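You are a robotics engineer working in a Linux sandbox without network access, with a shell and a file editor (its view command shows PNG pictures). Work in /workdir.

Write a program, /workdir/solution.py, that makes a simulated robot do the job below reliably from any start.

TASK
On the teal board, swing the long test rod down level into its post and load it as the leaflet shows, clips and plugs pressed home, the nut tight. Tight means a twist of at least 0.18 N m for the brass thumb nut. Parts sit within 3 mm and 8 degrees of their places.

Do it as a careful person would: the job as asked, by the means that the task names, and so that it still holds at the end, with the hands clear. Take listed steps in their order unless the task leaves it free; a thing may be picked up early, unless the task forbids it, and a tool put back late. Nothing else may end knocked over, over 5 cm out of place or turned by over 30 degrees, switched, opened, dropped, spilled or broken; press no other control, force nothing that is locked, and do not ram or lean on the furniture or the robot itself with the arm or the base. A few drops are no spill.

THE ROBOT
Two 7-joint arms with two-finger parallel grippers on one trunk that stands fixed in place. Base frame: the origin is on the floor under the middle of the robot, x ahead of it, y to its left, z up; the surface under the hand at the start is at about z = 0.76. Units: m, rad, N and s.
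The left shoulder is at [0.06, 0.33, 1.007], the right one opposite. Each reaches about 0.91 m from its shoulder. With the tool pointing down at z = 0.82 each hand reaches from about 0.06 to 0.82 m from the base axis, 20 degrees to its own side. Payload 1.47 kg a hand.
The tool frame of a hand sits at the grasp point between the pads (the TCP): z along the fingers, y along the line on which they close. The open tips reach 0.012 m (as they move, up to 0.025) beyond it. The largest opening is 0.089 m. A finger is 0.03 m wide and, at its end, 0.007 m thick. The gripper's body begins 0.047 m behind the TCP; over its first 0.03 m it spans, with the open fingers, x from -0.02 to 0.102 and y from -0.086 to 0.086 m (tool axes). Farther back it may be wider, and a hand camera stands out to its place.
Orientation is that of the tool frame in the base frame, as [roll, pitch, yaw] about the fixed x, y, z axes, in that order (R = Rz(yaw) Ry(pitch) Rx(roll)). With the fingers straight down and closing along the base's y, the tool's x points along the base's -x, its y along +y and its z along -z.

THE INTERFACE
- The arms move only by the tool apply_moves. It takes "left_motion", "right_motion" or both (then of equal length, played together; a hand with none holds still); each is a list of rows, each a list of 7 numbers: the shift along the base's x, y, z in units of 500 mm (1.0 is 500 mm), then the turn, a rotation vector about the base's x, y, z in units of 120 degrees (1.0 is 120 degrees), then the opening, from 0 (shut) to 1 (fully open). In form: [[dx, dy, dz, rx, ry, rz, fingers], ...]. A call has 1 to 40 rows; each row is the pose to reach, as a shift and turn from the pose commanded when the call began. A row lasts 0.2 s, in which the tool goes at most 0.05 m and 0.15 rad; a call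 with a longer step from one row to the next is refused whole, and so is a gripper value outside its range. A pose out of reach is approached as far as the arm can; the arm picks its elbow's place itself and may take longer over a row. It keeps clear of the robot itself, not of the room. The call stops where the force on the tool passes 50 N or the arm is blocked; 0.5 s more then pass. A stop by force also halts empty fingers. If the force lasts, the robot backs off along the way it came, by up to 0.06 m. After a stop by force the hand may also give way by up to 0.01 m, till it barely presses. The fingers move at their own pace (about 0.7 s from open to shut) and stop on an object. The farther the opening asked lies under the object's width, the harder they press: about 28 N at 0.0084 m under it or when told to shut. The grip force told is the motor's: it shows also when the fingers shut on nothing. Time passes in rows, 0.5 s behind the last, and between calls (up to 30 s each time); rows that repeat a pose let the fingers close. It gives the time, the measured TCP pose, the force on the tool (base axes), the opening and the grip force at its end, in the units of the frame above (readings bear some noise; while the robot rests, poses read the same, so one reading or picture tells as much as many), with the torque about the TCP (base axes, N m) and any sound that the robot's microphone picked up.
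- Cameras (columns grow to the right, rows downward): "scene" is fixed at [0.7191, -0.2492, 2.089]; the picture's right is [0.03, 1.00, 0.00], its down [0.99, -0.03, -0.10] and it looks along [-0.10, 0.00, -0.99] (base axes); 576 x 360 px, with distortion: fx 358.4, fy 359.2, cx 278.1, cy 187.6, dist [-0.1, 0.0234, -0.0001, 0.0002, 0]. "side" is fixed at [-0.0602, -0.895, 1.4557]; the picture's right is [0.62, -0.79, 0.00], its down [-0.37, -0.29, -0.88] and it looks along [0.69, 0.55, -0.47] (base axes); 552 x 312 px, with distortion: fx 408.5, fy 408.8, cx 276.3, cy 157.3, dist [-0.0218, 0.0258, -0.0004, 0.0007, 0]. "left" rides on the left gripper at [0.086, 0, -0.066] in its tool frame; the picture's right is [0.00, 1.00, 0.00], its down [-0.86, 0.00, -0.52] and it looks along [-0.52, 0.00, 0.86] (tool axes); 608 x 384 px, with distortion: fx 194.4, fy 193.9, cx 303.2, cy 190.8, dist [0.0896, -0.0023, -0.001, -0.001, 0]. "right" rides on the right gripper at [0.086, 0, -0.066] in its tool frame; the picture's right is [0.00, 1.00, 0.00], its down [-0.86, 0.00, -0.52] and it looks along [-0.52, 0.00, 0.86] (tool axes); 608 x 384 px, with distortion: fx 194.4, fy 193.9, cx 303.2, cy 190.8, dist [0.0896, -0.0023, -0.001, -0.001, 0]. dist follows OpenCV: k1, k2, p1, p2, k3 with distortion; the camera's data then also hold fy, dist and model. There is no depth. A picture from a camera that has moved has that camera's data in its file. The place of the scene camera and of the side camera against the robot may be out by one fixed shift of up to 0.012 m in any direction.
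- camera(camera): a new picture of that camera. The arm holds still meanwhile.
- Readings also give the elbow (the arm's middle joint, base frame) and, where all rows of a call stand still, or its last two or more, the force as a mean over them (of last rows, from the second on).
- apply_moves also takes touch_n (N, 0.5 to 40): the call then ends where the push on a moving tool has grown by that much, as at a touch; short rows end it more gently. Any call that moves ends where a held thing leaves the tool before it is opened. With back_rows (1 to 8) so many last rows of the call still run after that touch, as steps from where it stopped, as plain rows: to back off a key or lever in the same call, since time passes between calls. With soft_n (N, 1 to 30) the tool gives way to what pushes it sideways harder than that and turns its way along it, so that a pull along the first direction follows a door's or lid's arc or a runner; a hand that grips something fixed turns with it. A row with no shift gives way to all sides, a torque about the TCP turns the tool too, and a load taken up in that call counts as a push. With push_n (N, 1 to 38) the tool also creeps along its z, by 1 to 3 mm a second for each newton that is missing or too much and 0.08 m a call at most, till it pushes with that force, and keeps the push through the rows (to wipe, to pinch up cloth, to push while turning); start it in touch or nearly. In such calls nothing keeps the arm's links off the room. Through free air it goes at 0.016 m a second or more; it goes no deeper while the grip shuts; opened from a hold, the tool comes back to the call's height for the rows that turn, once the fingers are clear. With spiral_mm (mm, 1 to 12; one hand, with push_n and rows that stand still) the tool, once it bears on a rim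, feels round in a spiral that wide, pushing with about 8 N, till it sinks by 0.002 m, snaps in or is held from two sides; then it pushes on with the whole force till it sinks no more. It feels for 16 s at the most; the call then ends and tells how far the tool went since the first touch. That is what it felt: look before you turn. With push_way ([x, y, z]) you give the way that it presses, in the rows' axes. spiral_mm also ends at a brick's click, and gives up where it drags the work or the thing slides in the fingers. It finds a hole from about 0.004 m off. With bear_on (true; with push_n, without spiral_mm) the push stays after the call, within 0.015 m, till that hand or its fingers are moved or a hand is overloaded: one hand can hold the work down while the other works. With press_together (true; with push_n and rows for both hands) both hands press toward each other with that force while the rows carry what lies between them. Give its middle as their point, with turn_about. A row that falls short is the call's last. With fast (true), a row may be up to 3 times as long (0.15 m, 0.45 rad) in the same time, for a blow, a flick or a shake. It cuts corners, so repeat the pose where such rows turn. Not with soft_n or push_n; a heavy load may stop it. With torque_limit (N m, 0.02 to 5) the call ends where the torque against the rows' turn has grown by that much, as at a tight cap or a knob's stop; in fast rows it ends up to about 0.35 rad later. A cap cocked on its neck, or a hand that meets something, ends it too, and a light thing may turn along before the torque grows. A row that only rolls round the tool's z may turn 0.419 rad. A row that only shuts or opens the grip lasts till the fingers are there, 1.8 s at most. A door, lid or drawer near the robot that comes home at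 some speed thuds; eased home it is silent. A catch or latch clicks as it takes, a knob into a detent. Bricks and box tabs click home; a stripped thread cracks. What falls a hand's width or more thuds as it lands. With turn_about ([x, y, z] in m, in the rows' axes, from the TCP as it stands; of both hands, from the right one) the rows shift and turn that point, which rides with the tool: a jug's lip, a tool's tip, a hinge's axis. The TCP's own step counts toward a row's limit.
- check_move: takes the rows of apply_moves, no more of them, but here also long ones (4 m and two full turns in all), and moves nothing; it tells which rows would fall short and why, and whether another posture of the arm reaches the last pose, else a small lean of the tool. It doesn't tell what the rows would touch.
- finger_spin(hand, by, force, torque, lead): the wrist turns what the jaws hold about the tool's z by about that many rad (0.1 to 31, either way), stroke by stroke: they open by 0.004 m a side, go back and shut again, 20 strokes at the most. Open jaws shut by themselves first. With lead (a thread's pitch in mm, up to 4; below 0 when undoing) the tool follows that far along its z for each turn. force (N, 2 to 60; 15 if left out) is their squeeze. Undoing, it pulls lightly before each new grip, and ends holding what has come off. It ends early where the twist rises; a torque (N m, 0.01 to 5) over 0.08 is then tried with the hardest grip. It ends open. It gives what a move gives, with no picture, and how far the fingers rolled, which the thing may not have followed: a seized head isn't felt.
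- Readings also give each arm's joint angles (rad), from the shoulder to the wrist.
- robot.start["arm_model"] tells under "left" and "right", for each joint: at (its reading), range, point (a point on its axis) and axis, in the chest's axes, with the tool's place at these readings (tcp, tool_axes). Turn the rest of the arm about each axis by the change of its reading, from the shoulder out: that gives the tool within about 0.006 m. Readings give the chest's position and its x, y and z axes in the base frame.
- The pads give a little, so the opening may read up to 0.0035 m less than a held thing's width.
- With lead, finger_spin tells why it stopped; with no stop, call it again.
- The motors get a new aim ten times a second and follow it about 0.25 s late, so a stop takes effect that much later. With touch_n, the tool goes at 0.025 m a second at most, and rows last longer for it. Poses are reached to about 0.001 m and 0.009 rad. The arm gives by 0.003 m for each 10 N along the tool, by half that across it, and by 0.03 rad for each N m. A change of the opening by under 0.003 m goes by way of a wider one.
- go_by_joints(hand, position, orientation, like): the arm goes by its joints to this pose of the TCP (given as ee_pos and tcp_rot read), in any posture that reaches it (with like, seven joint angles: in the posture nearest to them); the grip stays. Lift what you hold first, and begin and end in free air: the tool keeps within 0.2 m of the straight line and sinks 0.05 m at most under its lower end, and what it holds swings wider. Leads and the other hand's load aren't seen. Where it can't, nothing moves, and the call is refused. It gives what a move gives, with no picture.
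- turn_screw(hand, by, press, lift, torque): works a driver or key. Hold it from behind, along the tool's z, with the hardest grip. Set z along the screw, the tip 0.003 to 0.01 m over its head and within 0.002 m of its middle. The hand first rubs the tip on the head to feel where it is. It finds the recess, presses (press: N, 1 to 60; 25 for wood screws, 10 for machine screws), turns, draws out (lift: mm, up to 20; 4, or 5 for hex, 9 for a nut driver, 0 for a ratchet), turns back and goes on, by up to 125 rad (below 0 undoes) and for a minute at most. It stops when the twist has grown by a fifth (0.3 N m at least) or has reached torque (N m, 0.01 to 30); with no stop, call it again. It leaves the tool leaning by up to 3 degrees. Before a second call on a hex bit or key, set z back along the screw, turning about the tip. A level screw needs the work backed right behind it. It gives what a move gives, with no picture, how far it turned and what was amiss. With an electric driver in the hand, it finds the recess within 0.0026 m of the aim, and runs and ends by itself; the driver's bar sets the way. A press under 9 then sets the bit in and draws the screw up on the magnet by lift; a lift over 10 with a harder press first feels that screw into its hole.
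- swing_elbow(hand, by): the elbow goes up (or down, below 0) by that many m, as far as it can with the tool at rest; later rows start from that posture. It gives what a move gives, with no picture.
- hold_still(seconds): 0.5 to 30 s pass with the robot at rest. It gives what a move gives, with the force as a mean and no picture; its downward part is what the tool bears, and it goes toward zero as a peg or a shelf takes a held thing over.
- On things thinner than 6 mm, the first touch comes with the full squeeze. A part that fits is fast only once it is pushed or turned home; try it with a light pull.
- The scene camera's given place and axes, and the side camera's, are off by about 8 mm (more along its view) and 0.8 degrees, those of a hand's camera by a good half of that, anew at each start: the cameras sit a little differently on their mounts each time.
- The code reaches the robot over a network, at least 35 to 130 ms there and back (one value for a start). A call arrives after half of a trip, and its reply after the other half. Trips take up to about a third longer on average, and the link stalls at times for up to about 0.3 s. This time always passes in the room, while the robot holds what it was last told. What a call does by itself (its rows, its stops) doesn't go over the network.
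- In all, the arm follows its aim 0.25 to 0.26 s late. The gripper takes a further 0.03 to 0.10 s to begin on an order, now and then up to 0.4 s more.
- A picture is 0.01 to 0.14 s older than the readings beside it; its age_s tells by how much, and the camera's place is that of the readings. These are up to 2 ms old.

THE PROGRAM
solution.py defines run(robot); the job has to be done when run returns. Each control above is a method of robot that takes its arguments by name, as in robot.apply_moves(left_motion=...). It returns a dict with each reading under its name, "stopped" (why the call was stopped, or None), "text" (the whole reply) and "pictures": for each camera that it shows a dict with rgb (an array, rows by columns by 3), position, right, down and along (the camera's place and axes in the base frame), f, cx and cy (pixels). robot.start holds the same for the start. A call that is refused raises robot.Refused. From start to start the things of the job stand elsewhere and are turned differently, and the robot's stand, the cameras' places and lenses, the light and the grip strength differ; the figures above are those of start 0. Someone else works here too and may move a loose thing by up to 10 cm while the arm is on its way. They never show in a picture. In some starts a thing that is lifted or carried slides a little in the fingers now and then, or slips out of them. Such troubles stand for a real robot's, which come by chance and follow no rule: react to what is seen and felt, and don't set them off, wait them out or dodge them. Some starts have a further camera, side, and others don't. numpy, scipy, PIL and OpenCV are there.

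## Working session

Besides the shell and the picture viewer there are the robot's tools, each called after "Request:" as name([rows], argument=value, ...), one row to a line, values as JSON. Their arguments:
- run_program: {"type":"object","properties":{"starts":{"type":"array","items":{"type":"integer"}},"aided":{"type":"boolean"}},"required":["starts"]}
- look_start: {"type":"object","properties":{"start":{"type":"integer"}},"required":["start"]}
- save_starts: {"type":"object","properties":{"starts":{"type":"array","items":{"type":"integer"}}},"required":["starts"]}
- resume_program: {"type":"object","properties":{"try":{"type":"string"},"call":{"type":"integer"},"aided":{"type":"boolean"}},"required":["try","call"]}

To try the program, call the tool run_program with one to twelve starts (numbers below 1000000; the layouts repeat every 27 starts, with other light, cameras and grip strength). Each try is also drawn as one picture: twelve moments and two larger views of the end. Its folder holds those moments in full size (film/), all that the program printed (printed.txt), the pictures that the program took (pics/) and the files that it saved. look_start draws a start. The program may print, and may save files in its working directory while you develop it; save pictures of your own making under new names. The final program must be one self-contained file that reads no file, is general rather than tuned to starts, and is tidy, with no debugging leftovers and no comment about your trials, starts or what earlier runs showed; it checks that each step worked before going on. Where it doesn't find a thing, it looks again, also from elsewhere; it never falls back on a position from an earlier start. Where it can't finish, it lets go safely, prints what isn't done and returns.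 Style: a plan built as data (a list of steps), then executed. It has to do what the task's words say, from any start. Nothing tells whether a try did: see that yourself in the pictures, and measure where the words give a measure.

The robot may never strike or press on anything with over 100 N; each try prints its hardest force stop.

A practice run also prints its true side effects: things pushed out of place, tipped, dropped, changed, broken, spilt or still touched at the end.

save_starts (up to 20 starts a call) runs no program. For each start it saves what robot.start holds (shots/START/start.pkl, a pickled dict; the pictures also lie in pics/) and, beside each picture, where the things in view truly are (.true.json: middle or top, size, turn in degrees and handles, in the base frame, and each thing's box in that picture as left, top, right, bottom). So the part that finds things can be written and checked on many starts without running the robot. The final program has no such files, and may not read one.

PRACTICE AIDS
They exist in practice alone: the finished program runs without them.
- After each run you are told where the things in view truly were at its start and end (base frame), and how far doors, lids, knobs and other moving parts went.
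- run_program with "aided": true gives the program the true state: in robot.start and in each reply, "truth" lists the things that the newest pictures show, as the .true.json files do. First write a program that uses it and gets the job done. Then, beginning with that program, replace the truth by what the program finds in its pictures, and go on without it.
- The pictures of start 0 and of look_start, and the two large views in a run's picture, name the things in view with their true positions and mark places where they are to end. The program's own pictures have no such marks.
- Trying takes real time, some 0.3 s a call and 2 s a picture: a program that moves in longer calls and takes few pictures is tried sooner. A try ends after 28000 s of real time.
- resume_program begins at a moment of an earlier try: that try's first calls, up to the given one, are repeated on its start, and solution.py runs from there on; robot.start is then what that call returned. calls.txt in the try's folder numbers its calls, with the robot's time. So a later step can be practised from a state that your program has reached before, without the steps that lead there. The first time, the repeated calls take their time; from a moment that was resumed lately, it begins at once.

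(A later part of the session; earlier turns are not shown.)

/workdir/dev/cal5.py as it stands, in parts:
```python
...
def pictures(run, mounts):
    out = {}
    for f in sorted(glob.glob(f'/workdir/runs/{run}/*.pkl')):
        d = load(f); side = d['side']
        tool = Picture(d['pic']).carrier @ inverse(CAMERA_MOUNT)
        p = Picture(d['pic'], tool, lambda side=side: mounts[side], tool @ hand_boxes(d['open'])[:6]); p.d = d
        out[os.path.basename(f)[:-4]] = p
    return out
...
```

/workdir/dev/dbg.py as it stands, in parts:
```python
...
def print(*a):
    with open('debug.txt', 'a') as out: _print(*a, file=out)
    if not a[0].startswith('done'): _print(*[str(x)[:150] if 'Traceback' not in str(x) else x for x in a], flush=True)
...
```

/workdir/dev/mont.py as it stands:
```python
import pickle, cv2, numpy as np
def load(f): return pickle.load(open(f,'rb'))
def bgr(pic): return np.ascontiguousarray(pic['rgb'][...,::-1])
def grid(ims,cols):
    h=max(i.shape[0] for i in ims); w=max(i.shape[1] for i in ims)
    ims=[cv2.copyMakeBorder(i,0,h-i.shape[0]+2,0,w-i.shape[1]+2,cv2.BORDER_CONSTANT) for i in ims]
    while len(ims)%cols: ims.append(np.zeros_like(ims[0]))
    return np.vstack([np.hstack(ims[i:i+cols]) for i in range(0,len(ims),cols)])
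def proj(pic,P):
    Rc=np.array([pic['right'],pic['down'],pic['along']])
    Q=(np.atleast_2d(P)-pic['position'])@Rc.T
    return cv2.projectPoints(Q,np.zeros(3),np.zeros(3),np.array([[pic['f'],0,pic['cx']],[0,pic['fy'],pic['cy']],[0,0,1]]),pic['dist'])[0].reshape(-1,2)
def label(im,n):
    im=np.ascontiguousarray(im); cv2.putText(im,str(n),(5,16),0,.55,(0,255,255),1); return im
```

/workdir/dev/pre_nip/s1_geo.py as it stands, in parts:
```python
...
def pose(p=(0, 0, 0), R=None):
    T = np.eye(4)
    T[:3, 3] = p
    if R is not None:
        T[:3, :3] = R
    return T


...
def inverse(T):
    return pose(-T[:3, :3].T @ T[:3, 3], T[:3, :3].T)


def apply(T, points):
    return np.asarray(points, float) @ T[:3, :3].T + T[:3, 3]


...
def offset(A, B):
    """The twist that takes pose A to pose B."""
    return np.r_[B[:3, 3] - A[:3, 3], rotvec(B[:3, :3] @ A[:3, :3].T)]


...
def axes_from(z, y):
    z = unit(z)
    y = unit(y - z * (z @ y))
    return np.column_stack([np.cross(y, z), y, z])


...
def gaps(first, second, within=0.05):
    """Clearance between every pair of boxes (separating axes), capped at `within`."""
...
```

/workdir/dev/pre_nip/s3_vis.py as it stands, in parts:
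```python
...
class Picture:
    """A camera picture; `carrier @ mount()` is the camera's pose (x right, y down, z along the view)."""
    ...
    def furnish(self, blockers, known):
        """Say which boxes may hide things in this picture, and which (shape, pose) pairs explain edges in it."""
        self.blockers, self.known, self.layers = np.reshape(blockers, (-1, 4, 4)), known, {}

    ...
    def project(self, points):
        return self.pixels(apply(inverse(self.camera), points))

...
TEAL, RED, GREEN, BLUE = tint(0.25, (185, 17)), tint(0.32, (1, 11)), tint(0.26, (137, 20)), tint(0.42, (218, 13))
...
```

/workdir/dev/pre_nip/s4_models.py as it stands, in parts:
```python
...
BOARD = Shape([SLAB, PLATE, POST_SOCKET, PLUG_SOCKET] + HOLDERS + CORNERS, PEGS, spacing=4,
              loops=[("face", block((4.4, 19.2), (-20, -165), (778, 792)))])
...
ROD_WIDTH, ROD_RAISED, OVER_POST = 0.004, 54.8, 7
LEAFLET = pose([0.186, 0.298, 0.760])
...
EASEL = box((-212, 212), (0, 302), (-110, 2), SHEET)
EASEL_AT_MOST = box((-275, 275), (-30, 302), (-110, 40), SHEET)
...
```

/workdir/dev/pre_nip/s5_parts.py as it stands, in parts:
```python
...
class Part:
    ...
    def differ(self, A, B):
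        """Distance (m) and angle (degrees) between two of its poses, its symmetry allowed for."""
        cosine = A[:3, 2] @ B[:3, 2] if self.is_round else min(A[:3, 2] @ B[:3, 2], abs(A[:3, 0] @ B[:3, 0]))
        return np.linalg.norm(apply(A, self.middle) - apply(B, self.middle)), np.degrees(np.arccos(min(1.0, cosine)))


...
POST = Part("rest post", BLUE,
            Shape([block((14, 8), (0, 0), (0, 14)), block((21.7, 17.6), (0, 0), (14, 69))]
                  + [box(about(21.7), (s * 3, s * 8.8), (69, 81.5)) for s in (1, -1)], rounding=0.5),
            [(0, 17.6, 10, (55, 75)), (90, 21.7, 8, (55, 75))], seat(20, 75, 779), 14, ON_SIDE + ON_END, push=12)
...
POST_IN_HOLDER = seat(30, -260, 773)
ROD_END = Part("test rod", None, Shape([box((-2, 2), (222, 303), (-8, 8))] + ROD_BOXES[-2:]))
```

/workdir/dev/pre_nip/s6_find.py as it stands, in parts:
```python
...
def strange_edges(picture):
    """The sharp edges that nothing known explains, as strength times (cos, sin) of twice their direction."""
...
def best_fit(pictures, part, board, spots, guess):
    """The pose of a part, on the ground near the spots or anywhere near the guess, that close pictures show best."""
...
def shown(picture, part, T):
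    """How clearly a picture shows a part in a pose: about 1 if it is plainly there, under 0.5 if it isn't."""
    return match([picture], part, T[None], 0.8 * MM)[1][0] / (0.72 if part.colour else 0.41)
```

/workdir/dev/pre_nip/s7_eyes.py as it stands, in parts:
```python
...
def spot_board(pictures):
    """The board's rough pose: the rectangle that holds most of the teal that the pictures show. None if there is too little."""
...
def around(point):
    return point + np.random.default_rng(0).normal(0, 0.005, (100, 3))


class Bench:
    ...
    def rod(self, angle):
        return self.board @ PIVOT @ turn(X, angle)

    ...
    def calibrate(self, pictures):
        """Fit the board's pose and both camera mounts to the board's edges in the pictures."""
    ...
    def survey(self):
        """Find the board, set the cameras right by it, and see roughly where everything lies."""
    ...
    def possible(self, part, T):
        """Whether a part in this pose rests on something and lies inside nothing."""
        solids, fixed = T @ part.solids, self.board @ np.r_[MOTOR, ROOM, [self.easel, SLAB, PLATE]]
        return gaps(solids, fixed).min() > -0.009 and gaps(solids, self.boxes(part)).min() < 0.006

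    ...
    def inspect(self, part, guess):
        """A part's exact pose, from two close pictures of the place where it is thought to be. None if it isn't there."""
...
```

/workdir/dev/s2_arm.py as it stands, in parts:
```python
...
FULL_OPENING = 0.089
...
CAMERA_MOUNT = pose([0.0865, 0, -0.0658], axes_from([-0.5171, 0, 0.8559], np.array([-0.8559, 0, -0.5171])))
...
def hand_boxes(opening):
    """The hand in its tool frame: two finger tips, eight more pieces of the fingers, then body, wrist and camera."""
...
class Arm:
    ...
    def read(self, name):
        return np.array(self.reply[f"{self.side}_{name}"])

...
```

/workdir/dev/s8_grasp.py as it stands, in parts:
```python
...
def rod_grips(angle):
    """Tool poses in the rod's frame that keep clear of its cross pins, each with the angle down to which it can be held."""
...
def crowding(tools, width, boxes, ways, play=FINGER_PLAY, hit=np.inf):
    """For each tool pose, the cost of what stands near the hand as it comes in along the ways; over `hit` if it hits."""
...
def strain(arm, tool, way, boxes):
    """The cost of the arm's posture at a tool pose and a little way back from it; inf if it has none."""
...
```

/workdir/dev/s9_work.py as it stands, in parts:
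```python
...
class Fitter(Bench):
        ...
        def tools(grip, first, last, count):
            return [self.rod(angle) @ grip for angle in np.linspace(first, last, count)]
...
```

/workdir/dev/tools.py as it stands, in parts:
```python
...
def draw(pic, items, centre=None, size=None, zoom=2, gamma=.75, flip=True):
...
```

```bash
cd /workdir; sed -n 1,175p dev/s8_grasp.py; sed -n 1,110p dev/s3_vis.py
```

```text
# ---------------------------------------------------------------- choosing grasps

FINGER_PLAY, NIP_PLAY, NIP_WAY = 5 * MM, 2 * MM, 0.12
STAGING = [(-88, 0), (-88, 40), (-88, -40), (-88, 140), (-88, -140), (0, 270), (-15, -270), (95, 270)]
ROOM_WANTED = np.repeat([1.2, 2, 3, 4, 5], [2, 2, 4, 2, 7]) * MM


class Grasp:
    """The tool's pose in a part's frame, the width between the pads, and how poor a hold it is.

    Grasps of one kind differ only by the part's symmetry. In a rough one the part may turn as the fingers shut.
    """

    def __init__(self, tool, width, cost, kind, rough=False):
        self.tool, self.width, self.cost, self.kind, self.rough = tool, width, cost, kind, rough


@functools.lru_cache(None)
def grasps(part):
    found = []
    for heading, width, half, heights in part.holds:
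        width, reach = width * MM, tip_reach(width * MM)
        patch = np.array([(u, 0, z - np.mean(heights)) for u in np.linspace(-half, half, 7)
                          for z in np.linspace(*heights, 15)]) * MM
        leans = np.arange(-180, 180, 15 if part.is_round else 7.5)
        for lean, across, depth in itertools.product(leans, (0, -5, 5, -9, 9, -12, 12, -15, 15), (0, 2, 3.5, 5, 7, 10, 14)):
            tool = attitude(0, lean) @ pose([across * MM, 0, depth * MM - reach])
            x, _, z = apply(inverse(tool), patch).T
            cover = np.mean((np.abs(x) < 14.5 * MM) & (z < reach - 0.5 * MM) & (z > reach - 36 * MM))
            if cover < 0.3:
                continue
            cost = 3 * (1 - cover) + abs(across) / 10 + abs(depth - 7) / 30
            for flip in (0, 180):
                placed = pose([0, 0, np.mean(heights) * MM]) @ turn(Z, heading + flip) @ tool
                found.append(Grasp(placed, width, cost, (0 if part.is_round else heading + flip, lean, across, depth)))
    palm = hand_boxes(0)[10:]
    free = {g.kind: None for g in found}
    for g in found:
        if free[g.kind] is None:
            free[g.kind] = gaps(g.tool @ palm, part.solids, 0.01).min() > 3 * MM
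    return [g for g in found if free[g.kind]]


def pinches(part, T, least, most_roll, rate):
    """Pinches from all sides on a part as it lies, holding a least share of it, bred to hold much and to rate low.

    `rate` gives the cost of tool poses at one width. Returns (that cost, grasp) for every pinch that was tried.
    """
    cube = np.array(list(itertools.product(np.linspace(-1, 1, 7), repeat=3)))
    sizes, bulk = np.abs(np.linalg.det(part.solids)), apply(T, part.bulk)
    points = np.concatenate([apply(T @ B, cube) for B in part.solids]) - bulk
    shares = np.repeat(sizes / sizes.sum() / len(cube), len(cube))

    def pinch(yaw, lean, roll, across, tip):
        R = attitude(yaw, lean) @ turn(X, roll)
        x, y, z = (points @ R[:3, :3] - [across, 0, tip]).T
        swept, held = (np.abs(x) < 0.017) & (z < MM), (np.abs(x) < 0.014) & (z < -0.0015)
        if shares[held].sum() < least or np.ptp(y[held]) < np.ptp(y[swept]) - 0.003 or z.min() < -0.06 or abs(lean) > 75:
            return None
        width = np.ptp(y[swept])
        tool = inverse(T) @ shifted(R, bulk) @ pose([across, y[swept].min() + width / 2, tip - tip_reach(width)])
        cost = -1.5 * np.log(shares[held].sum()) + 40 * width + abs(roll) / 15
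        return Grasp(tool, np.ceil(width / 0.002) * 0.002, cost, (yaw, lean, roll, across, tip), True)

    rng, found, best = np.random.default_rng(0), [], {}
    trials = rng.uniform([0, -75, -most_roll, -0.03, -0.02], [360, 75, most_roll, 0.03, 0.014], (500 * most_roll, 5))
    for spread in np.geomspace(2, 0.2, 22):
        brood = [grasp for grasp in itertools.starmap(pinch, trials) if grasp]
        for width in {grasp.width for grasp in brood}:
            group = [grasp for grasp in brood if grasp.width == width]
            for cost, grasp in zip(rate(T @ np.array([grasp.tool for grasp in group]), width), group):
                side = (grasp.kind[0] % 360 // 30, grasp.kind[1] // 40, round(grasp.kind[2] / 70), width < 0.011)
                best[side] = min(best.get(side, (np.inf,)), (grasp.cost + cost, grasp.kind))
                found.append((cost, grasp))
        parents = np.repeat([kind for _, kind in sorted(best.values())[:32]], 45, axis=0)
        trials = parents + spread * rng.normal(0, [5, 5, 5, 0.002, 0.002], parents.shape)
    return found


def rough_grasps(part, T, boxes):
    """Pinches on a good share of a part that leave the hand room."""
    found = pinches(part, T, 0.1, 25, lambda tools, width: crowding(tools, width, boxes, -tools[:, :3, 2], hit=5))
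    return [grasp for crowd, grasp in found if crowd < 5]


def plan_nip(arms, part, T, boxes):
    """The arm and the flat pinch on any end of a part that have most room, where the hand has to go by feel.

    The boxes round the hand's body are ample, so their edges are cut away here, and they may overlap things a little.
    """
    def rate(tools, width):
        fingers, body = np.split(hand_boxes(width + 2 * NIP_PLAY), [10])
        hand = np.concatenate([fingers, body @ np.diag([1, 0.7, 1, 1]), body @ np.diag([0.55, 1, 1, 1])])
        gap = np.min([room(tools[:, None] @ pose(-back * Z) @ hand, boxes, 0.003 + wanted) - wanted
                      for back, wanted in zip(np.linspace(0, NIP_WAY, 4), (0, 0.002, 0.006, MARGIN))], axis=0) / MM
        askew = np.degrees(np.arccos(np.minimum(1, np.abs(tools[:, :3, 1] @ T[:3, :3]).max(1))))
        return np.maximum(0, askew - 20) + 4 * np.maximum(0, 1 - gap[:, :8].min(1)) - 2 * gap.min(1)

    nips = [(cost + grasp.cost, grasp) for cost, grasp in pinches(part, T, 0.006, 70, rate) if cost < 8]
    best = (np.inf, None, None)
    for cost, grasp in sorted(nips, key=lambda nip: nip[0]):
        tool = T @ grasp.tool
        for arm in arms if cost < best[0] else ():
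            best = min(best, (cost + strain(arm, tool, -tool[:3, 2], boxes), arm, grasp), key=lambda nip: nip[0])
    if best[1] is None:
        raise Trouble(f"no hand can get at the {part.name}")
    return best[1:]


def rod_grips(angle):
    """Tool poses in the rod's frame that keep clear of its cross pins, each with the angle down to which it can be held."""
    def grip(along, yaw, lean):
        back = tip_reach(ROD_WIDTH) + 0.008 * abs(np.sin(np.radians(lean)))
        return pose([0, along * MM, -0.006]) @ attitude(yaw, lean) @ pose([0, 0, -back])
    leans = range(-54, 55, 18) if angle > 2 * OVER_POST else ()
    square = [(grip(241, yaw, 0), 0) for yaw in (-90, 90)]
    return square + [(grip(207, yaw, lean), OVER_POST) for yaw in (-90, 90) for lean in leans]


def lean_cost(rise):
    """The cost of a tool's lean, from the upward part of its z axis."""
    return (np.degrees(np.arccos(np.clip(-rise, -1, 1))) / 45) ** 2


def crowding(tools, width, boxes, ways, play=FINGER_PLAY, hit=np.inf):
    """For each tool pose, the cost of what stands near the hand as it comes in along the ways; over `hit` if it hits."""
    tools = np.reshape(tools, (-1, 4, 4))
    shut, wide = hand_boxes(width), hand_boxes(width + 2 * play)
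    spare = np.full((len(tools), len(shut)), 0.02)
    for hand, back in [(shut, 0.0), (wide, 0.0), (wide, 0.02), (wide, 0.05)]:
        live = spare.min(1) > 0
        moved = tools[live].copy()
        moved[:, :3, 3] += back * (np.broadcast_to(ways, (len(tools), 3)))[live]
        spare[live] = np.minimum(spare[live], room(moved[:, None] @ hand, boxes, 0.013) - ROOM_WANTED)
        spare[~live] -= 0.003
    cost = np.clip(1 - spare[:, 2:].min(1) / 0.008, 0, 1) + 0.3 * np.clip(1 - spare[:, :2].min(1) / 0.002, 0, 1)
    return np.where(spare.min(1) > 0, cost, hit - spare.min(1) / MM)


def strain(arm, tool, way, boxes):
    """The cost of the arm's posture at a tool pose and a little way back from it; inf if it has none."""
    cost = 0.0
    for T in (tool, shifted(tool, 0.06 * way)):
        q = arm.chain.posture(T)
        if q is None or gaps(arm.chain.link_boxes(q), boxes).min() < 0.01:
            return np.inf
        cost = max(cost, 3 * max(0.0, 0.35 - arm.chain.slack(q)) + max(0.0, q[3] - 2.5) * 2)
    return cost + sum(2.5 for T in arm.failures if (np.array(apart(T, tool)) < [0.065, 20]).all())


class Carry:
    """A way to move a part: which arm, which grasp, and the pose in which it is set down."""

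    def __init__(self, cost, arm, grasp, goal):
        self.cost, self.arm, self.grasp, self.goal = cost, arm, grasp, goal


def plan_carry(arms, part, start, goals, boxes, limit, options=None):
    """The cheapest carry of a part from its pose to any one of the goal poses, or None if all cost more than the limit."""
    options = grasps(part) if options is None else options
    if not options:
        return None
    tools = np.array([g.tool for g in options])
    goals = np.array(goals)
    rise_first = tools[:, :3, 2] @ start[2, :3]
    rise_last = (np.unique(goals[:, 2, :3].round(3), axis=0) @ tools[:, :3, 2].T).min(0)
    base = np.array([g.cost for g in options]) + 0.5 * lean_cost(rise_first) + lean_cost(rise_last)
    order = np.argsort(base, kind="stable")
    order = order[np.maximum(rise_first, rise_last)[order] < -0.2]
    best, endings = Carry(limit, None, None, None), {}

    def ending(arm, grasp):
        key = (arm.side, grasp.kind)

# ---------------------------------------------------------------- models and pictures

def tube(diameter, along, axis=2, at=(0, 0, 0)):
    """A cylinder along one axis (sizes in mm), as a matrix that maps the unit cylinder onto it."""
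    R = np.roll(np.eye(3), 2 - axis, axis=1)
    centre = np.array(at, float) + R[:, 2] * np.mean(along)
    return pose(centre * MM, R * [diameter, diameter, abs(along[1] - along[0])] * MM / 2)


def open_share(points, eye, boxes=(), tubes=()):
    """How much of the line from the eye to each point is free before it meets a solid (1 if all of it)."""
    share = np.ones(len(points))
    for solids, is_round in ((boxes, False), (tubes, True)):
        if len(solids) == 0 or len(points) == 0:
            continue
        into = np.linalg.inv(solids)
        start = points @ into[:, :3, :3].swapaxes(1, 2) + into[:, None, :3, 3]
        way = (eye - points) @ into[:, :3, :3].swapaxes(1, 2)
        way = np.where(np.abs(way) < 1e-9, 1e-9, way)
        middle, half = -start / way, 1 / np.abs(way)
        if is_round:
            a = (way[..., :2] ** 2).sum(-1)
            mid = -(start[..., :2] * way[..., :2]).sum(-1) / a
            square = mid ** 2 - ((start[..., :2] ** 2).sum(-1) - 1) / a
            middle[..., :2] = mid[..., None]
            half[..., :2] = np.where(square > 0, np.sqrt(np.abs(square)), -1)[..., None]
        enter, leave = (middle - half).max(-1), (middle + half).min(-1)
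        share = np.minimum(share, np.where(np.maximum(enter, 0) < np.minimum(leave, 1), 1 - leave, 1).min(0))
    return share


def hidden(points, eye, boxes=(), tubes=()):
    return open_share(points, eye, boxes, tubes) < 1


class Shape:
    """A thing made of boxes and cylinders, with the edges that a camera can see on it."""

    def __init__(self, boxes=(), tubes=(), loops=(), rounding=0.0, spacing=1.5):
        self.boxes, self.tubes = np.reshape(boxes, (-1, 4, 4)), np.reshape(tubes, (-1, 4, 4))
        self.rounding, self.spacing = rounding * MM, spacing * MM
        edges = [edge for B in self.boxes for edge in self.box_edges(B)]
        edges += [self.ring(C, end, False) for C in self.tubes for end in (-1, 1)]
        edges += [edge for kind, M in loops for edge in (
            [self.ring(M, 1, True)] if kind == "ring" else self.face_edges(M))]
        points, tangents, a, b, radii = map(np.concatenate, zip(*edges))
        step = radii[:, None] + 0.2 * MM
        left, right, beyond = (self.contains(points + step * way) for way in (a - 0.5 * b, b - 0.5 * a, a + b))
        real = (left == right) | beyond | ((a * b).sum(1) > 0.9)
        self.points, self.tangents, self.face_a, self.face_b, self.radii = (v[real] for v in (points, tangents, a, b, radii))
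        self.cores = [self.shrunk(S, by) for S, by in ((self.boxes, 0.3 * self.rounding + 5e-5), (self.tubes, 5e-5))]
        outer = self.points + unit(self.face_a + self.face_b) * self.radii[:, None]
        self.hull = outer[::2]

    def contains(self, points):
        within = [np.abs(apply(np.linalg.inv(B), points)).max(1) < 1 for B in self.boxes]
        return np.any(within + [np.zeros(len(points), bool)], 0)

    @staticmethod
    def shrunk(solids, by):
        out = solids.copy()
        out[:, :3, :3] *= 1 - by / np.linalg.norm(solids[:, :3, :3], axis=1, keepdims=True)
        return out

    def run(self, middle, half, a, b, radius):
        count = max(1, int(2 * np.linalg.norm(half) / self.spacing))
        points = middle + ((np.arange(count) + 0.5) / count * 2 - 1)[:, None] * half
        return (points, *(np.tile(v, (count, 1)) for v in (unit(half), a, b)), np.full(count, radius))

    def box_edges(self, B):
        axes, r = unit(B[:3, :3].T), self.rounding
        halves = B[:3, :3].T - r * axes
        return [self.run(B[:3, 3] + s * halves[i - 1] + t * halves[i - 2], halves[i], s * axes[i - 1], t * axes[i - 2], r)
                for i in range(3) for s in (-1, 1) for t in (-1, 1)]

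    def face_edges(self, B):
        up = unit(B[:3, 2])
        return [self.run(B[:3, 3] + B[:3, 2] + s * B[:3, 1 - i], B[:3, i], up, up, 0.0) for i in range(2) for s in (-1, 1)]

    def ring(self, C, end, flat):
        count = int(2 * np.pi * np.linalg.norm(C[:3, 0]) / self.spacing)
        angles = np.arange(count) * 2 * np.pi / count
        out = np.outer(np.cos(angles), C[:3, 0]) + np.outer(np.sin(angles), C[:3, 1])
        up = np.tile(unit(C[:3, 2]) * end, (count, 1))
        return C[:3, 3] + end * C[:3, 2] + out, np.cross(up, unit(out)), up, up if flat else unit(out), np.zeros(count)

    def outline(self, eye):
        """Visible edge points, their tangents and outward normals, and which of them lie on the silhouette."""
        view = unit(eye - self.points)
        a, b = (view * self.face_a).sum(1), (view * self.face_b).sum(1)
        out = unit(np.cross(self.tangents, view) + 1e-9)
        bisector = unit(self.face_a + self.face_b)
        out *= np.where((out * bisector).sum(1) < 0, -1, 1)[:, None]
        rim = np.minimum(a, b) < 0.05
        points = self.points + np.where(rim[:, None], out, bisector) * self.radii[:, None]
        keep = np.maximum(a, b) > 0.05
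        found = [(points[keep], self.tangents[keep], out[keep], rim[keep], np.where(rim[:, None], out, bisector)[keep])]
        for C in self.tubes:
            x, y, _ = apply(np.linalg.inv(C), eye)
            for s in (-1, 1) if np.hypot(x, y) > 1.2 else ():
                angle = np.arctan2(y, x) + s * np.arccos(1 / np.hypot(x, y))
                side = C[:3, 0] * np.cos(angle) + C[:3, 1] * np.sin(angle)
                points, tangents, out, _, _ = self.run(C[:3, 3] + side, C[:3, 2], unit(side), side, 0.0)
                found.append((points, tangents, out, np.ones(len(points), bool), out))
        points, tangents, out, rim, lift = map(np.concatenate, zip(*found))
        seen = ~hidden(points + lift * 0.25 * MM, eye, *self.cores)
        points, tangents, out, rim = points[seen], tangents[seen], out[seen], rim[seen]
        beyond = points + out * 0.7 * MM
        rim &= ~hidden(beyond, 2 * beyond - eye, *self.cores)
```

```bash
cd /workdir; cat dev/tools.py | head -40; grep -n "def colours" -B3 -A60 dev/s3_vis.py; cat > dev/rp.py <<'E'
"""Replay of a clean run's pictures."""
exec(open('/workdir/dev/tools.py').read())
np.set_printoptions(precision=2, suppress=True, linewidth=200)
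class Replay(Fitter):
    def __init__(s, run, layout):
        import os
        start = pickle.load(open(f'/workdir/shots/{layout}/start.pkl', 'rb'))
        super().__init__(types.SimpleNamespace(start=start))
        s.files = [f for f in sorted(glob.glob(f'/workdir/runs/{run}/pics/*.png')) if not os.path.basename(f).startswith('000')]
        s.seen = []
    def next(s, subject=None):
        f = s.files.pop(0); data = json.load(open(f[:-4] + '.json')); data['rgb'] = cv2.imread(f)[..., ::-1]
        arm = s.left if 'left' in f else s.right
        tool = pose(data["position"], axes_from(data["along"], np.array(data["down"]))) @ inverse(CAMERA_MOUNT)
        picture = Picture(data, tool, lambda: s.mounts[arm]); picture.file = f[-13:]
        picture.arm, picture.hand = arm, tool @ hand_boxes(FULL_OPENING)[:11]
        picture.furnish(picture.hand, []) if s.board is None else s.furnish(picture, subject)
        s.seen.append(picture); return picture
    def picture(s, arm, subject=None): return s.next(subject)
    def look(s, subject, *a): return s.next(subject)
E
cat > dev/rp1.py <<'E'
exec(open('/workdir/dev/rp.py').read())
f = Replay('040_start260', 17); f.survey(); print(f.board[:3, 3] * 1000, [offset(CAMERA_MOUNT, m) * 1000 for m in f.mounts.values()])
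print({p.name: apply(T, p.middle) * 1000 for p, T in f.places.items()})
pickle.dump((f.board, {a.side: m for a, m in f.mounts.items()}, f.easel, {p.name: T for p, T in f.places.items()}), open('/tmp/s260.pk', 'wb'))
G = f.places[POST]; r = f.inspect(POST, G); print('inspect', r)
ps = f.seen[-2:]; T = best_fit(ps, POST, f.board, around(apply(G, POST.middle)), G)
print(POST.differ(T, G), [shown(p, POST, T) for p in ps], [shown(p, POST, G) for p in ps], f.possible(POST, T))
ims = []
for p in ps:
    c = apply(T, POST.middle)
    ims += [draw(p, it, c, (160, 160), zoom=2) for it in ([], [(POST.shape, T)])]
    at = np.int32(p.project(c[None])[0]); crop = lambda L: cv2.resize(np.uint8(np.clip(L[at[1]-80:at[1]+80, at[0]-80:at[0]+80], 0, 1) * 255), None, fx=2, fy=2)[..., None].repeat(3, 2)
    ims += [crop(BLUE(p)), crop(np.hypot(*np.moveaxis(strange_edges(p), -1, 0)))]
cv2.imwrite('/tmp/m2.png', grid(ims, 4))
E
time python3 dev/rp1.py
```

```text
import sys, pickle, numpy as np, cv2, types, glob, os
sys.path.insert(0, '/workdir/dev')
from mont import load, bgr, grid, label
for f in ['s1_geo', 's2_arm', 's3_vis', 's4_models', 's5_parts', 's6_find', 's7_eyes', 's8_grasp', 's9_work']:
    if os.path.exists(f'/workdir/dev/{f}.py'): exec(open(f'/workdir/dev/{f}.py').read())
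PARTS = [POST, LEVEL, SADDLE, LARGE, MEDIUM, SMALL, NUT, PLUG]
def draw(pic, items, centre=None, size=None, zoom=2, gamma=.75, flip=True):
    h, w = pic.rgb.shape[:2]
    if centre is None: c = np.array([(w - 1) / 2, (h - 1) / 2]); size = (w, h)
    else: c = pic.project(np.array(centre))
    s = -1 if flip else 1
    W, H = int(size[0] * zoom), int(size[1] * zoom)
    M = np.array([[s * zoom, 0, (W - 1) / 2 - s * zoom * c[0]], [0, s * zoom, (H - 1) / 2 - s * zoom * c[1]]])
    im = cv2.warpAffine((255 * (pic.rgb[..., ::-1] / 255) ** gamma).astype(np.uint8), M, (W, H), flags=cv2.INTER_CUBIC)
    for shape, T in items:
        _, at, _, rim = contour(pic, shape, T, not getattr(shape, 'own', False))
        for p, r in zip(at @ M[:, :2].T + M[:, 2], rim):
            cv2.circle(im, tuple(int(v) for v in np.round(p * 16)), 12, (255, 0, 255) if r else (0, 255, 255), -1, cv2.LINE_AA, 4)
    return im
def ortho(pic, origin, u, v, nu, nv, res):
    a, b = np.meshgrid(np.arange(*nu, res), np.arange(*nv, res))
    P = np.asarray(origin) + a[..., None] * MM * np.asarray(u) + b[..., None] * MM * np.asarray(v)
    return (255 * (sample(pic.rgb, pic.project(P))[..., ::-1] / 255) ** .75).astype(np.uint8).copy()
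def ruled(im, nu, nv, res, step):
    im = im.copy()
    for a in np.arange(np.ceil(nu[0] / step) * step, max(nu), step):
        x = int(round((a - nu[0]) / res)); im[::4, min(x, im.shape[1] - 1)] = (0, 0, 255); cv2.putText(im, f'{a:g}', (x + 2, 10), 0, .35, (0, 255, 255))
    for b in np.arange(np.ceil(nv[0] / step) * step, max(nv), step):
        y = int(round((b - nv[0]) / res)); im[min(y, im.shape[0] - 1), ::4] = (0, 0, 255); cv2.putText(im, f'{b:g}', (0, y - 2), 0, .35, (0, 255, 255))
    return im
246-
247-
248-@per_picture
249:def colours(picture):
250-    """Hue (degrees), saturation and brightness of a picture, balanced so that its light greys are neutral and near 1."""
251-    rgb = cv2.GaussianBlur(picture.rgb, (0, 0), 0.7)
252-    flat = rgb[::4, ::4].reshape(-1, 3)
253-    greys = flat[(np.ptp(flat, axis=1) < 0.22 * flat.max(1)) & (flat.max(1) < 250)]
254-    greys = greys[greys.sum(1) >= np.median(greys.sum(1))] if len(greys) > 50 else flat
255-    hsv = cv2.cvtColor((rgb / (np.median(greys, axis=0) + 1)).astype(np.float32), cv2.COLOR_RGB2HSV)
256-    hsv[..., 1] *= hsv[..., 2] / (hsv[..., 2] + 0.04)
257-    return np.moveaxis(hsv, -1, 0)
258-
259-
260-def tint(saturation, *bands):
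261-    """A layer that is near 1 where a picture has at least this saturation and a hue in one of the (middle, spread) bands."""
262-    @per_picture
263-    def layer(picture):
264-        h, s, _ = colours(picture)
265-        hues = [ramp(np.abs((h - hue + 180) % 360 - 180), 1.4 * spread, 0.8 * spread) for hue, spread in bands]
266-        return np.max(hues, axis=0) * ramp(s, 0.6 * saturation, 1.3 * saturation)
267-    return layer
268-
269-
270-@per_picture
271-def slate(picture):
272-    """A layer that is near 1 where a picture is dark grey."""
273-    _, s, v = colours(picture)
274-    return ramp(s, 0.3, 0.18) * ramp(v, 0.85, 0.6)
275-
276-
277-TEAL, RED, GREEN, BLUE = tint(0.25, (185, 17)), tint(0.32, (1, 11)), tint(0.26, (137, 20)), tint(0.42, (218, 13))
278-BRASS, ORANGE_AND_LIME = tint(0.32, (49, 12)), tint(0.4, (25, 9), (78, 13))Traceback (most recent call last):
  File "/workdir/dev/rp1.py", line 2, in <module>
    f = Replay('040_start260', 17); f.survey(); print(f.board[:3, 3] * 1000, [offset(CAMERA_MOUNT, m) * 1000 for m in f.mounts.values()])
                                    ~~~~~~~~^^
  File "<string>", line 190, in survey
  File "<string>", line 19, in picture
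  File "<string>", line 12, in next
NameError: name 'json' is not defined. Did you forget to import 'json'?

real	0m0.734s
user	0m0.687s
sys	0m0.107s
```

```bash
cd /workdir; cat > dev/rp2.py <<'E'
exec(open('/workdir/dev/rp.py').read())
f = Replay('040_start257', 14); f.survey(); print(f.board[:3, 3] * 1000, [offset(CAMERA_MOUNT, m) * 1000 for m in f.mounts.values()])
print({p.name: apply(T, p.middle) * 1000 for p, T in f.places.items()})
print('easel', offset(LEAFLET, f.easel @ np.linalg.inv(EASEL)) if not np.allclose(f.easel, LEAFLET @ EASEL_AT_MOST) else 'AT MOST')
pickle.dump((f.board, {a.side: m for a, m in f.mounts.items()}, f.easel, {p.name: T for p, T in f.places.items()}), open('/tmp/s257.pk', 'wb'))
f.places[POST] = f.board @ POST.seat; f.rod_angle = 7
boxes = f.boxes(ROD_END)
for grip, end in rod_grips(7.1):
    tools = np.array([f.rod(a) @ grip for a in np.linspace(7.1, end, 6)])
    print(crowding(tools, ROD_WIDTH, boxes, -tools[:, :3, 2]), [[strain(arm, T, -T[:3, 2], boxes) for T in tools[::5]] for arm in f.arms])
    for T in tools[::5]:
        g = np.array([gaps(T @ hand_boxes(.014), B[None], .03) for B in boxes]); i = np.unravel_index(g.argmin(), g.shape); print(i, g.min() * 1000, apply(inverse(f.board), boxes[i[0]][:3, 3]) * 1000)
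E
time python3 dev/rp2.py
```

```text
Traceback (most recent call last):
  File "/workdir/dev/rp2.py", line 2, in <module>
    f = Replay('040_start257', 14); f.survey(); print(f.board[:3, 3] * 1000, [offset(CAMERA_MOUNT, m) * 1000 for m in f.mounts.values()])
                                    ~~~~~~~~^^
  File "<string>", line 190, in survey
  File "<string>", line 19, in picture
  File "<string>", line 12, in next
NameError: name 'json' is not defined. Did you forget to import 'json'?

real	0m0.560s
user	0m0.644s
sys	0m0.073s
```

```bash
cd /workdir; sed -i 's/^np.set_printoptions/import json\nnp.set_printoptions/' dev/rp.py; (python3 dev/rp1.py > /tmp/o1 2>&1 &  python3 dev/rp2.py > /tmp/o2 2>&1; wait); cat /tmp/o1 /tmp/o2
```

```text
[549.31 -79.17   0.  ] [array([  0.67,  -2.58,  -8.72, -11.93,  -0.35,  -4.6 ]), array([  1.74,  -4.28,  -5.27,  -8.05, -10.79,   4.53])]
{'rest post': array([ 579.37, -339.16,  813.75]), 'bubble level': array([ 443.05, -332.64,  786.98]), 'medium weight': array([666.12, 195.76, 778.17]), 'small weight': array([405.91, -60.6 , 778.22]), 'thumb nut': array([ 383.98, -119.92,  767.77]), 'power plug': array([ 611.65, -299.33,  779.6 ]), 'large weight': array([568.31, 227.02, 782.66]), 'weight saddle': array([498.86, 298.94, 776.21])}
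inspect None
(np.float64(0.007308673716830482), np.float64(4.04457393527663)) [np.float64(0.22301065927407107), np.float64(0.9097563067216449)] [np.float64(0.05658203587551662), np.float64(0.8643979946176148)] True
Traceback (most recent call last):
  File "/workdir/dev/rp1.py", line 11, in <module>
    ims += [draw(p, it, c, (160, 160), zoom=2) for it in ([], [(POST.shape, T)])]
            ~~~~^^^^^^^^^^^^^^^^^^^^^^^^^^^^^^
  File "<string>", line 16, in draw
TypeError: contour() takes 3 positional arguments but 4 were given
[543.74  19.64   0.  ] [array([ 3.89,  2.44, -9.  , -6.26, -3.31,  2.19]), array([-1.01, -2.97, -1.11, -0.19,  1.34, -1.21])]
{'rest post': array([ 572.98, -240.45,  813.75]), 'bubble level': array([418.76,  57.93, 786.76]), 'medium weight': array([419.78, 307.08, 781.48]), 'small weight': array([410.29, 120.89, 779.4 ]), 'thumb nut': array([ 389.84, -288.18,  772.93]), 'power plug': array([ 510.18, -312.87,  778.9 ]), 'large weight': array([518.94, 311.58, 784.09])}
easel [-0.01  0.01  0.   -0.   -0.    0.07]
[0.   0.   0.   0.   0.29 0.67] [[0.0, 0.0], [0.0, np.float64(0.1231494065070653)]]
(np.int64(46), np.int64(0), np.int64(0)) 18.010394618877214 [ 14.1   75.   854.25]
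(np.int64(47), np.int64(2), np.int64(0)) 4.649999999999984 [ 25.9   75.   854.25]
[0.   0.   0.   0.   0.29 0.67] [[0.0, 0.0], [0.0, np.float64(0.1192431641346724)]]
(np.int64(46), np.int64(0), np.int64(0)) 18.010394618877207 [ 14.1   75.   854.25]
(np.int64(47), np.int64(3), np.int64(0)) 4.649999999999988 [ 25.9   75.   854.25]
```

```bash
cd /workdir; sed -i 's/contour(pic, shape, T, not getattr(shape, .own., False))/contour(pic, shape, T)/' dev/tools.py; sed -n 110,246p dev/s3_vis.py; python3 dev/rp1.py
```

```text
        rim &= ~hidden(beyond, 2 * beyond - eye, *self.cores)
        return points, tangents, out, rim


class Picture:
    """A camera picture; `carrier @ mount()` is the camera's pose (x right, y down, z along the view)."""

    def __init__(self, data, carrier=None, mount=None):
        self.rgb = np.asarray(data["rgb"])[..., :3].astype(np.float32)
        given = pose(data["position"], axes_from(data["along"], np.array(data["down"])))
        self.carrier = given if carrier is None else carrier
        self.mount = mount or (lambda: np.eye(4))
        self.focal = np.float32([data["f"], data.get("fy", data["f"])])
        self.centre = np.float32([data["cx"], data["cy"]])
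        self.lens = np.float32(data.get("dist", np.zeros(5)))
        self.tones = cv2.GaussianBlur(np.sqrt(self.rgb + 6) * 16, (0, 0), 0.6)
        self.furnish([], [])

    def furnish(self, blockers, known):
        """Say which boxes may hide things in this picture, and which (shape, pose) pairs explain edges in it."""
        self.blockers, self.known, self.layers = np.reshape(blockers, (-1, 4, 4)), known, {}

    @property
    def camera(self):
        return self.carrier @ self.mount()

    @property
    def eye(self):
        return self.camera[:3, 3]

    def pixels(self, local):
        """Pixel positions of points given in the camera's frame."""
        x, y = np.moveaxis(np.clip(local[..., :2] / np.maximum(local[..., 2:], 1e-3), -2.5, 2.5), -1, 0)
        k1, k2, p1, p2, k3 = self.lens
        r = x * x + y * y
        radial = 1 + r * (k1 + r * (k2 + r * k3))
        bent = [x * radial + 2 * p1 * x * y + p2 * (r + 2 * x * x), y * radial + p1 * (r + 2 * y * y) + 2 * p2 * x * y]
        return np.stack(bent, -1) * self.focal + self.centre

    def project(self, points):
        return self.pixels(apply(inverse(self.camera), points))

    def rays(self, pixels):
        K = np.array([[self.focal[0], 0, self.centre[0]], [0, self.focal[1], self.centre[1]], [0, 0, 1]], float)
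        stop = (cv2.TERM_CRITERIA_COUNT, 20, 0)
        flat = cv2.undistortPointsIter(np.reshape(pixels, (-1, 1, 2)).astype(float), K, self.lens, None, None, stop)[:, 0]
        return unit(np.c_[flat, np.ones(len(flat))]) @ self.camera[:3, :3].T

    def inside(self, pixels, border=3):
        return ((pixels > border) & (pixels < np.array(self.rgb.shape[1::-1]) - 1 - border)).all(-1)

    def sees(self, points):
        return self.inside(self.project(points)) & ~hidden(points, self.eye, self.blockers)


def sample(image, pixels):
    """Values of an image at an array of pixel positions."""
    flat = np.reshape(pixels, (-1, 2)).astype(np.float32)
    padded = np.resize(flat, (len(flat) // 1000 + 1, 1000, 2))
    values = cv2.remap(image, padded, None, cv2.INTER_LINEAR, borderMode=cv2.BORDER_REPLICATE)
    return values.reshape(-1, *image.shape[2:])[:len(flat)].reshape(np.shape(pixels)[:-1] + image.shape[2:])


def contour(picture, shape, T):
    """The shape's edges as the picture should show them: model points, pixels, pixel normals, silhouette flags."""
    local = inverse(picture.camera) @ T
    points, tangents, out, rim = shape.outline(inverse(local)[:3, 3])
    at = picture.pixels(apply(local, points))
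    along = picture.pixels(apply(local, points + tangents * MM)) - at
    normals = unit(along[:, ::-1] * [1, -1] + 1e-9)
    outward = ((picture.pixels(apply(local, points + out * MM)) - at) * normals).sum(1)
    normals *= np.where(outward < 0, -1, 1)[:, None]
    keep = picture.inside(at) & (np.linalg.norm(along, axis=1) > 0.3 * np.abs(outward))
    keep &= ~hidden(apply(T, points), picture.eye, picture.blockers)
    return points[keep], at[keep], normals[keep], rim[keep]


def find_edges(image, at, normals, reach):
    """Along each normal, the offset (pixels) and strength of the likeliest edge within reach."""
    step = max(0.5, reach / 12)
    offsets = np.arange(-np.ceil(reach / step) - 2, np.ceil(reach / step) + 3) * step
    grid = at[:, None] + offsets[None, :, None] * normals[:, None]
    across = normals[:, None, ::-1] * [1, -1]
    values = sum(sample(image, grid + s * across) for s in (-1, 0, 1)).reshape(len(at), len(offsets), -1) / 3
    slope = np.linalg.norm(values[:, 2:] - values[:, :-2], axis=2) / (2 * step)
    before, here, after = slope[:, :-2], slope[:, 1:-1], slope[:, 2:]
    peaks = np.where((here >= before) & (here > after), here, 0)
    best = np.argmax(np.sqrt(peaks) * np.exp(-(offsets[2:-2] / reach) ** 2), 1)
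    rows = np.arange(len(at))
    a, b, c = before[rows, best], here[rows, best], after[rows, best]
    return offsets[2:-2][best] + step * np.clip(0.5 * (a - c) / (a - 2 * b + c - 1e-6), -1, 1), peaks[rows, best]


def align(views, place, spread, reaches, layer=None):
    """Fit parameters so that model edges fall on picture edges.

    views: (picture, shape) pairs. place(x, i): pose of view i's shape in its camera's frame.
    spread: prior standard deviations of x about zero. layer: a colour mask to follow instead of the tones.
    """
    x, spread = np.zeros(len(spread)), np.asarray(spread, float)
    for reach in reaches:
        rows, misses, weights = [], [], []
        for i, (picture, shape) in enumerate(views):
            local = place(x, i)
            points, at, normals, rim = contour(picture, shape, picture.camera @ local)
            if layer:
                points, at, normals, rim = points[rim], at[rim], normals[rim], rim[rim]
            if len(points) < 4:
                continue
            miss, strength = find_edges(layer(picture) * 100 if layer else picture.tones, at, normals, reach)
            moved = picture.pixels(np.array([apply(place(x + d, i), points) for d in np.eye(len(x)) * 1e-5]))
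            rows.append(((moved - at) * normals).sum(2).T / 1e-5)
            misses.append(miss)
            weights.append(np.clip(strength / 8, 0, 1) ** 2 * np.where(rim, 1, 0.5))
        if not rows:
            break
        J, miss, weight = np.vstack(rows), np.concatenate(misses), np.concatenate(weights)
        change = np.zeros(len(x))
        for scale in (1.0, 0.5, 0.3, 0.2):
            w = weight / (1 + ((miss - J @ change) / max(0.35, reach * scale)) ** 2) / max(1.0, reach / 2) ** 2
            change = np.linalg.solve(J.T * w @ J + np.diag(spread ** -2.0), J.T @ (w * miss) - x / spread ** 2)
        x = x + change
    return x


def ramp(values, low, high):
    return np.clip((values - low) / (high - low), 0, 1)


def per_picture(compute):
    """Keep what a function of a picture has worked out with that picture."""
    def kept(picture, *arguments):
        if (compute, arguments) not in picture.layers:
            picture.layers[compute, arguments] = compute(picture, *arguments)
        return picture.layers[compute, arguments]
    return kept

[549.31 -79.17   0.  ] [array([  0.67,  -2.58,  -8.72, -11.93,  -0.35,  -4.6 ]), array([  1.74,  -4.28,  -5.27,  -8.05, -10.79,   4.53])]
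{'rest post': array([ 579.37, -339.16,  813.75]), 'bubble level': array([ 443.05, -332.64,  786.98]), 'medium weight': array([666.12, 195.76, 778.17]), 'small weight': array([405.91, -60.6 , 778.22]), 'thumb nut': array([ 383.98, -119.92,  767.77]), 'power plug': array([ 611.65, -299.33,  779.6 ]), 'large weight': array([568.31, 227.02, 782.66]), 'weight saddle': array([498.86, 298.94, 776.21])}
inspect None
(np.float64(0.007308673716830482), np.float64(4.04457393527663)) [np.float64(0.22301065927407107), np.float64(0.9097563067216449)] [np.float64(0.05658203587551662), np.float64(0.8643979946176148)] True
```

View /tmp/m2.png

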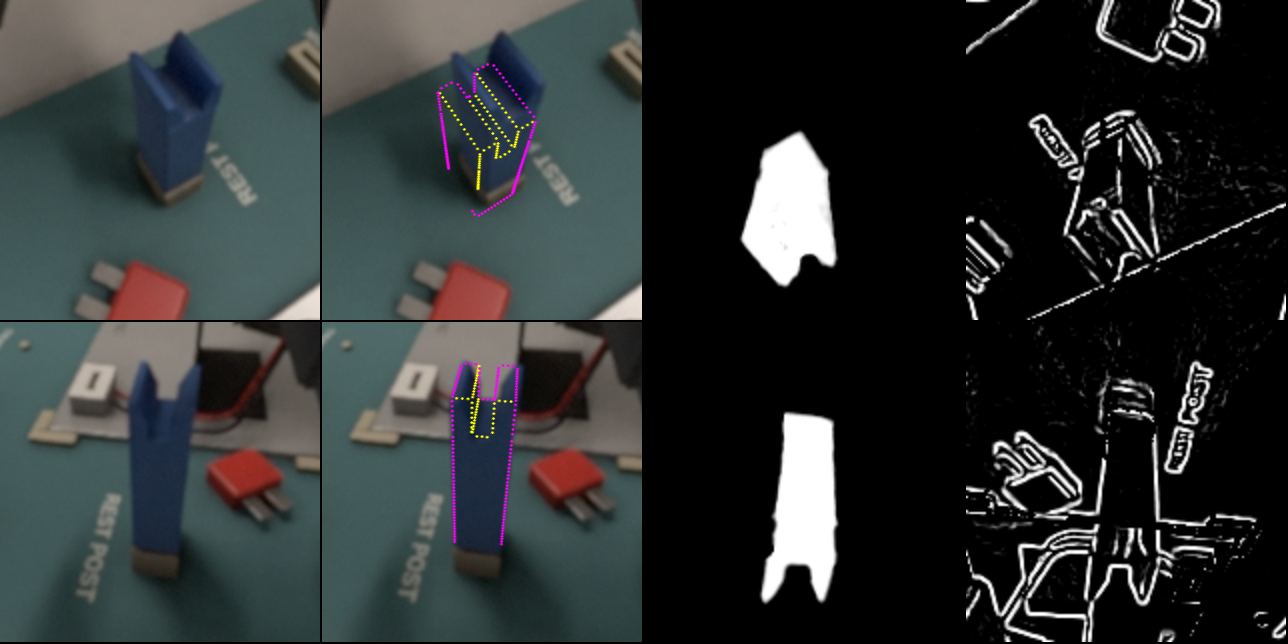

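```bash
cd /workdir; cat > dev/rp3.py <<'E'
exec(open('/workdir/dev/rp.py').read())
f = Replay('040_start260', 17)
first = [f.next(), f.next()]; f.board = spot_board(first); print('spot', f.board[:2, 3] * 1000, np.degrees(np.arctan2(f.board[1,0], f.board[0,0])))
f.places = {POST: f.board @ POST_IN_HOLDER}
ps = first + [f.next() for _ in range(6)]
for k in range(3):
    f.calibrate(ps); print(f.board[:2, 3] * 1000, np.degrees(np.arctan2(f.board[1,0], f.board[0,0])), [offset(CAMERA_MOUNT, m) * 1000 for m in f.mounts.values()])
    if k == 0: cv2.imwrite('/tmp/m3.png', grid([draw(p, [(BOARD, f.board)], zoom=1.3, gamma=.6) for p in ps[2:]], 2))
E
python3 dev/rp3.py
```

```text
spot [543.47 -84.28] 0.5969351679144921
[549.31 -79.17] 0.01309526391438424 [array([  0.67,  -2.58,  -8.72, -11.93,  -0.35,  -4.6 ]), array([  1.74,  -4.28,  -5.27,  -8.05, -10.79,   4.53])]
[545.57 -79.02] 0.03315255686613145 [array([  4.74,  -2.54,  -7.37, -10.91,  -1.21,  -5.06]), array([ 4.77,  0.98, -8.4 , -1.14, -7.25,  7.26])]
[545.57 -79.04] 0.03626338543435201 [array([  4.69,  -2.51,  -7.38, -10.83,  -1.09,  -5.08]), array([ 4.82,  1.03, -8.4 , -1.01, -7.36,  7.28])]
```

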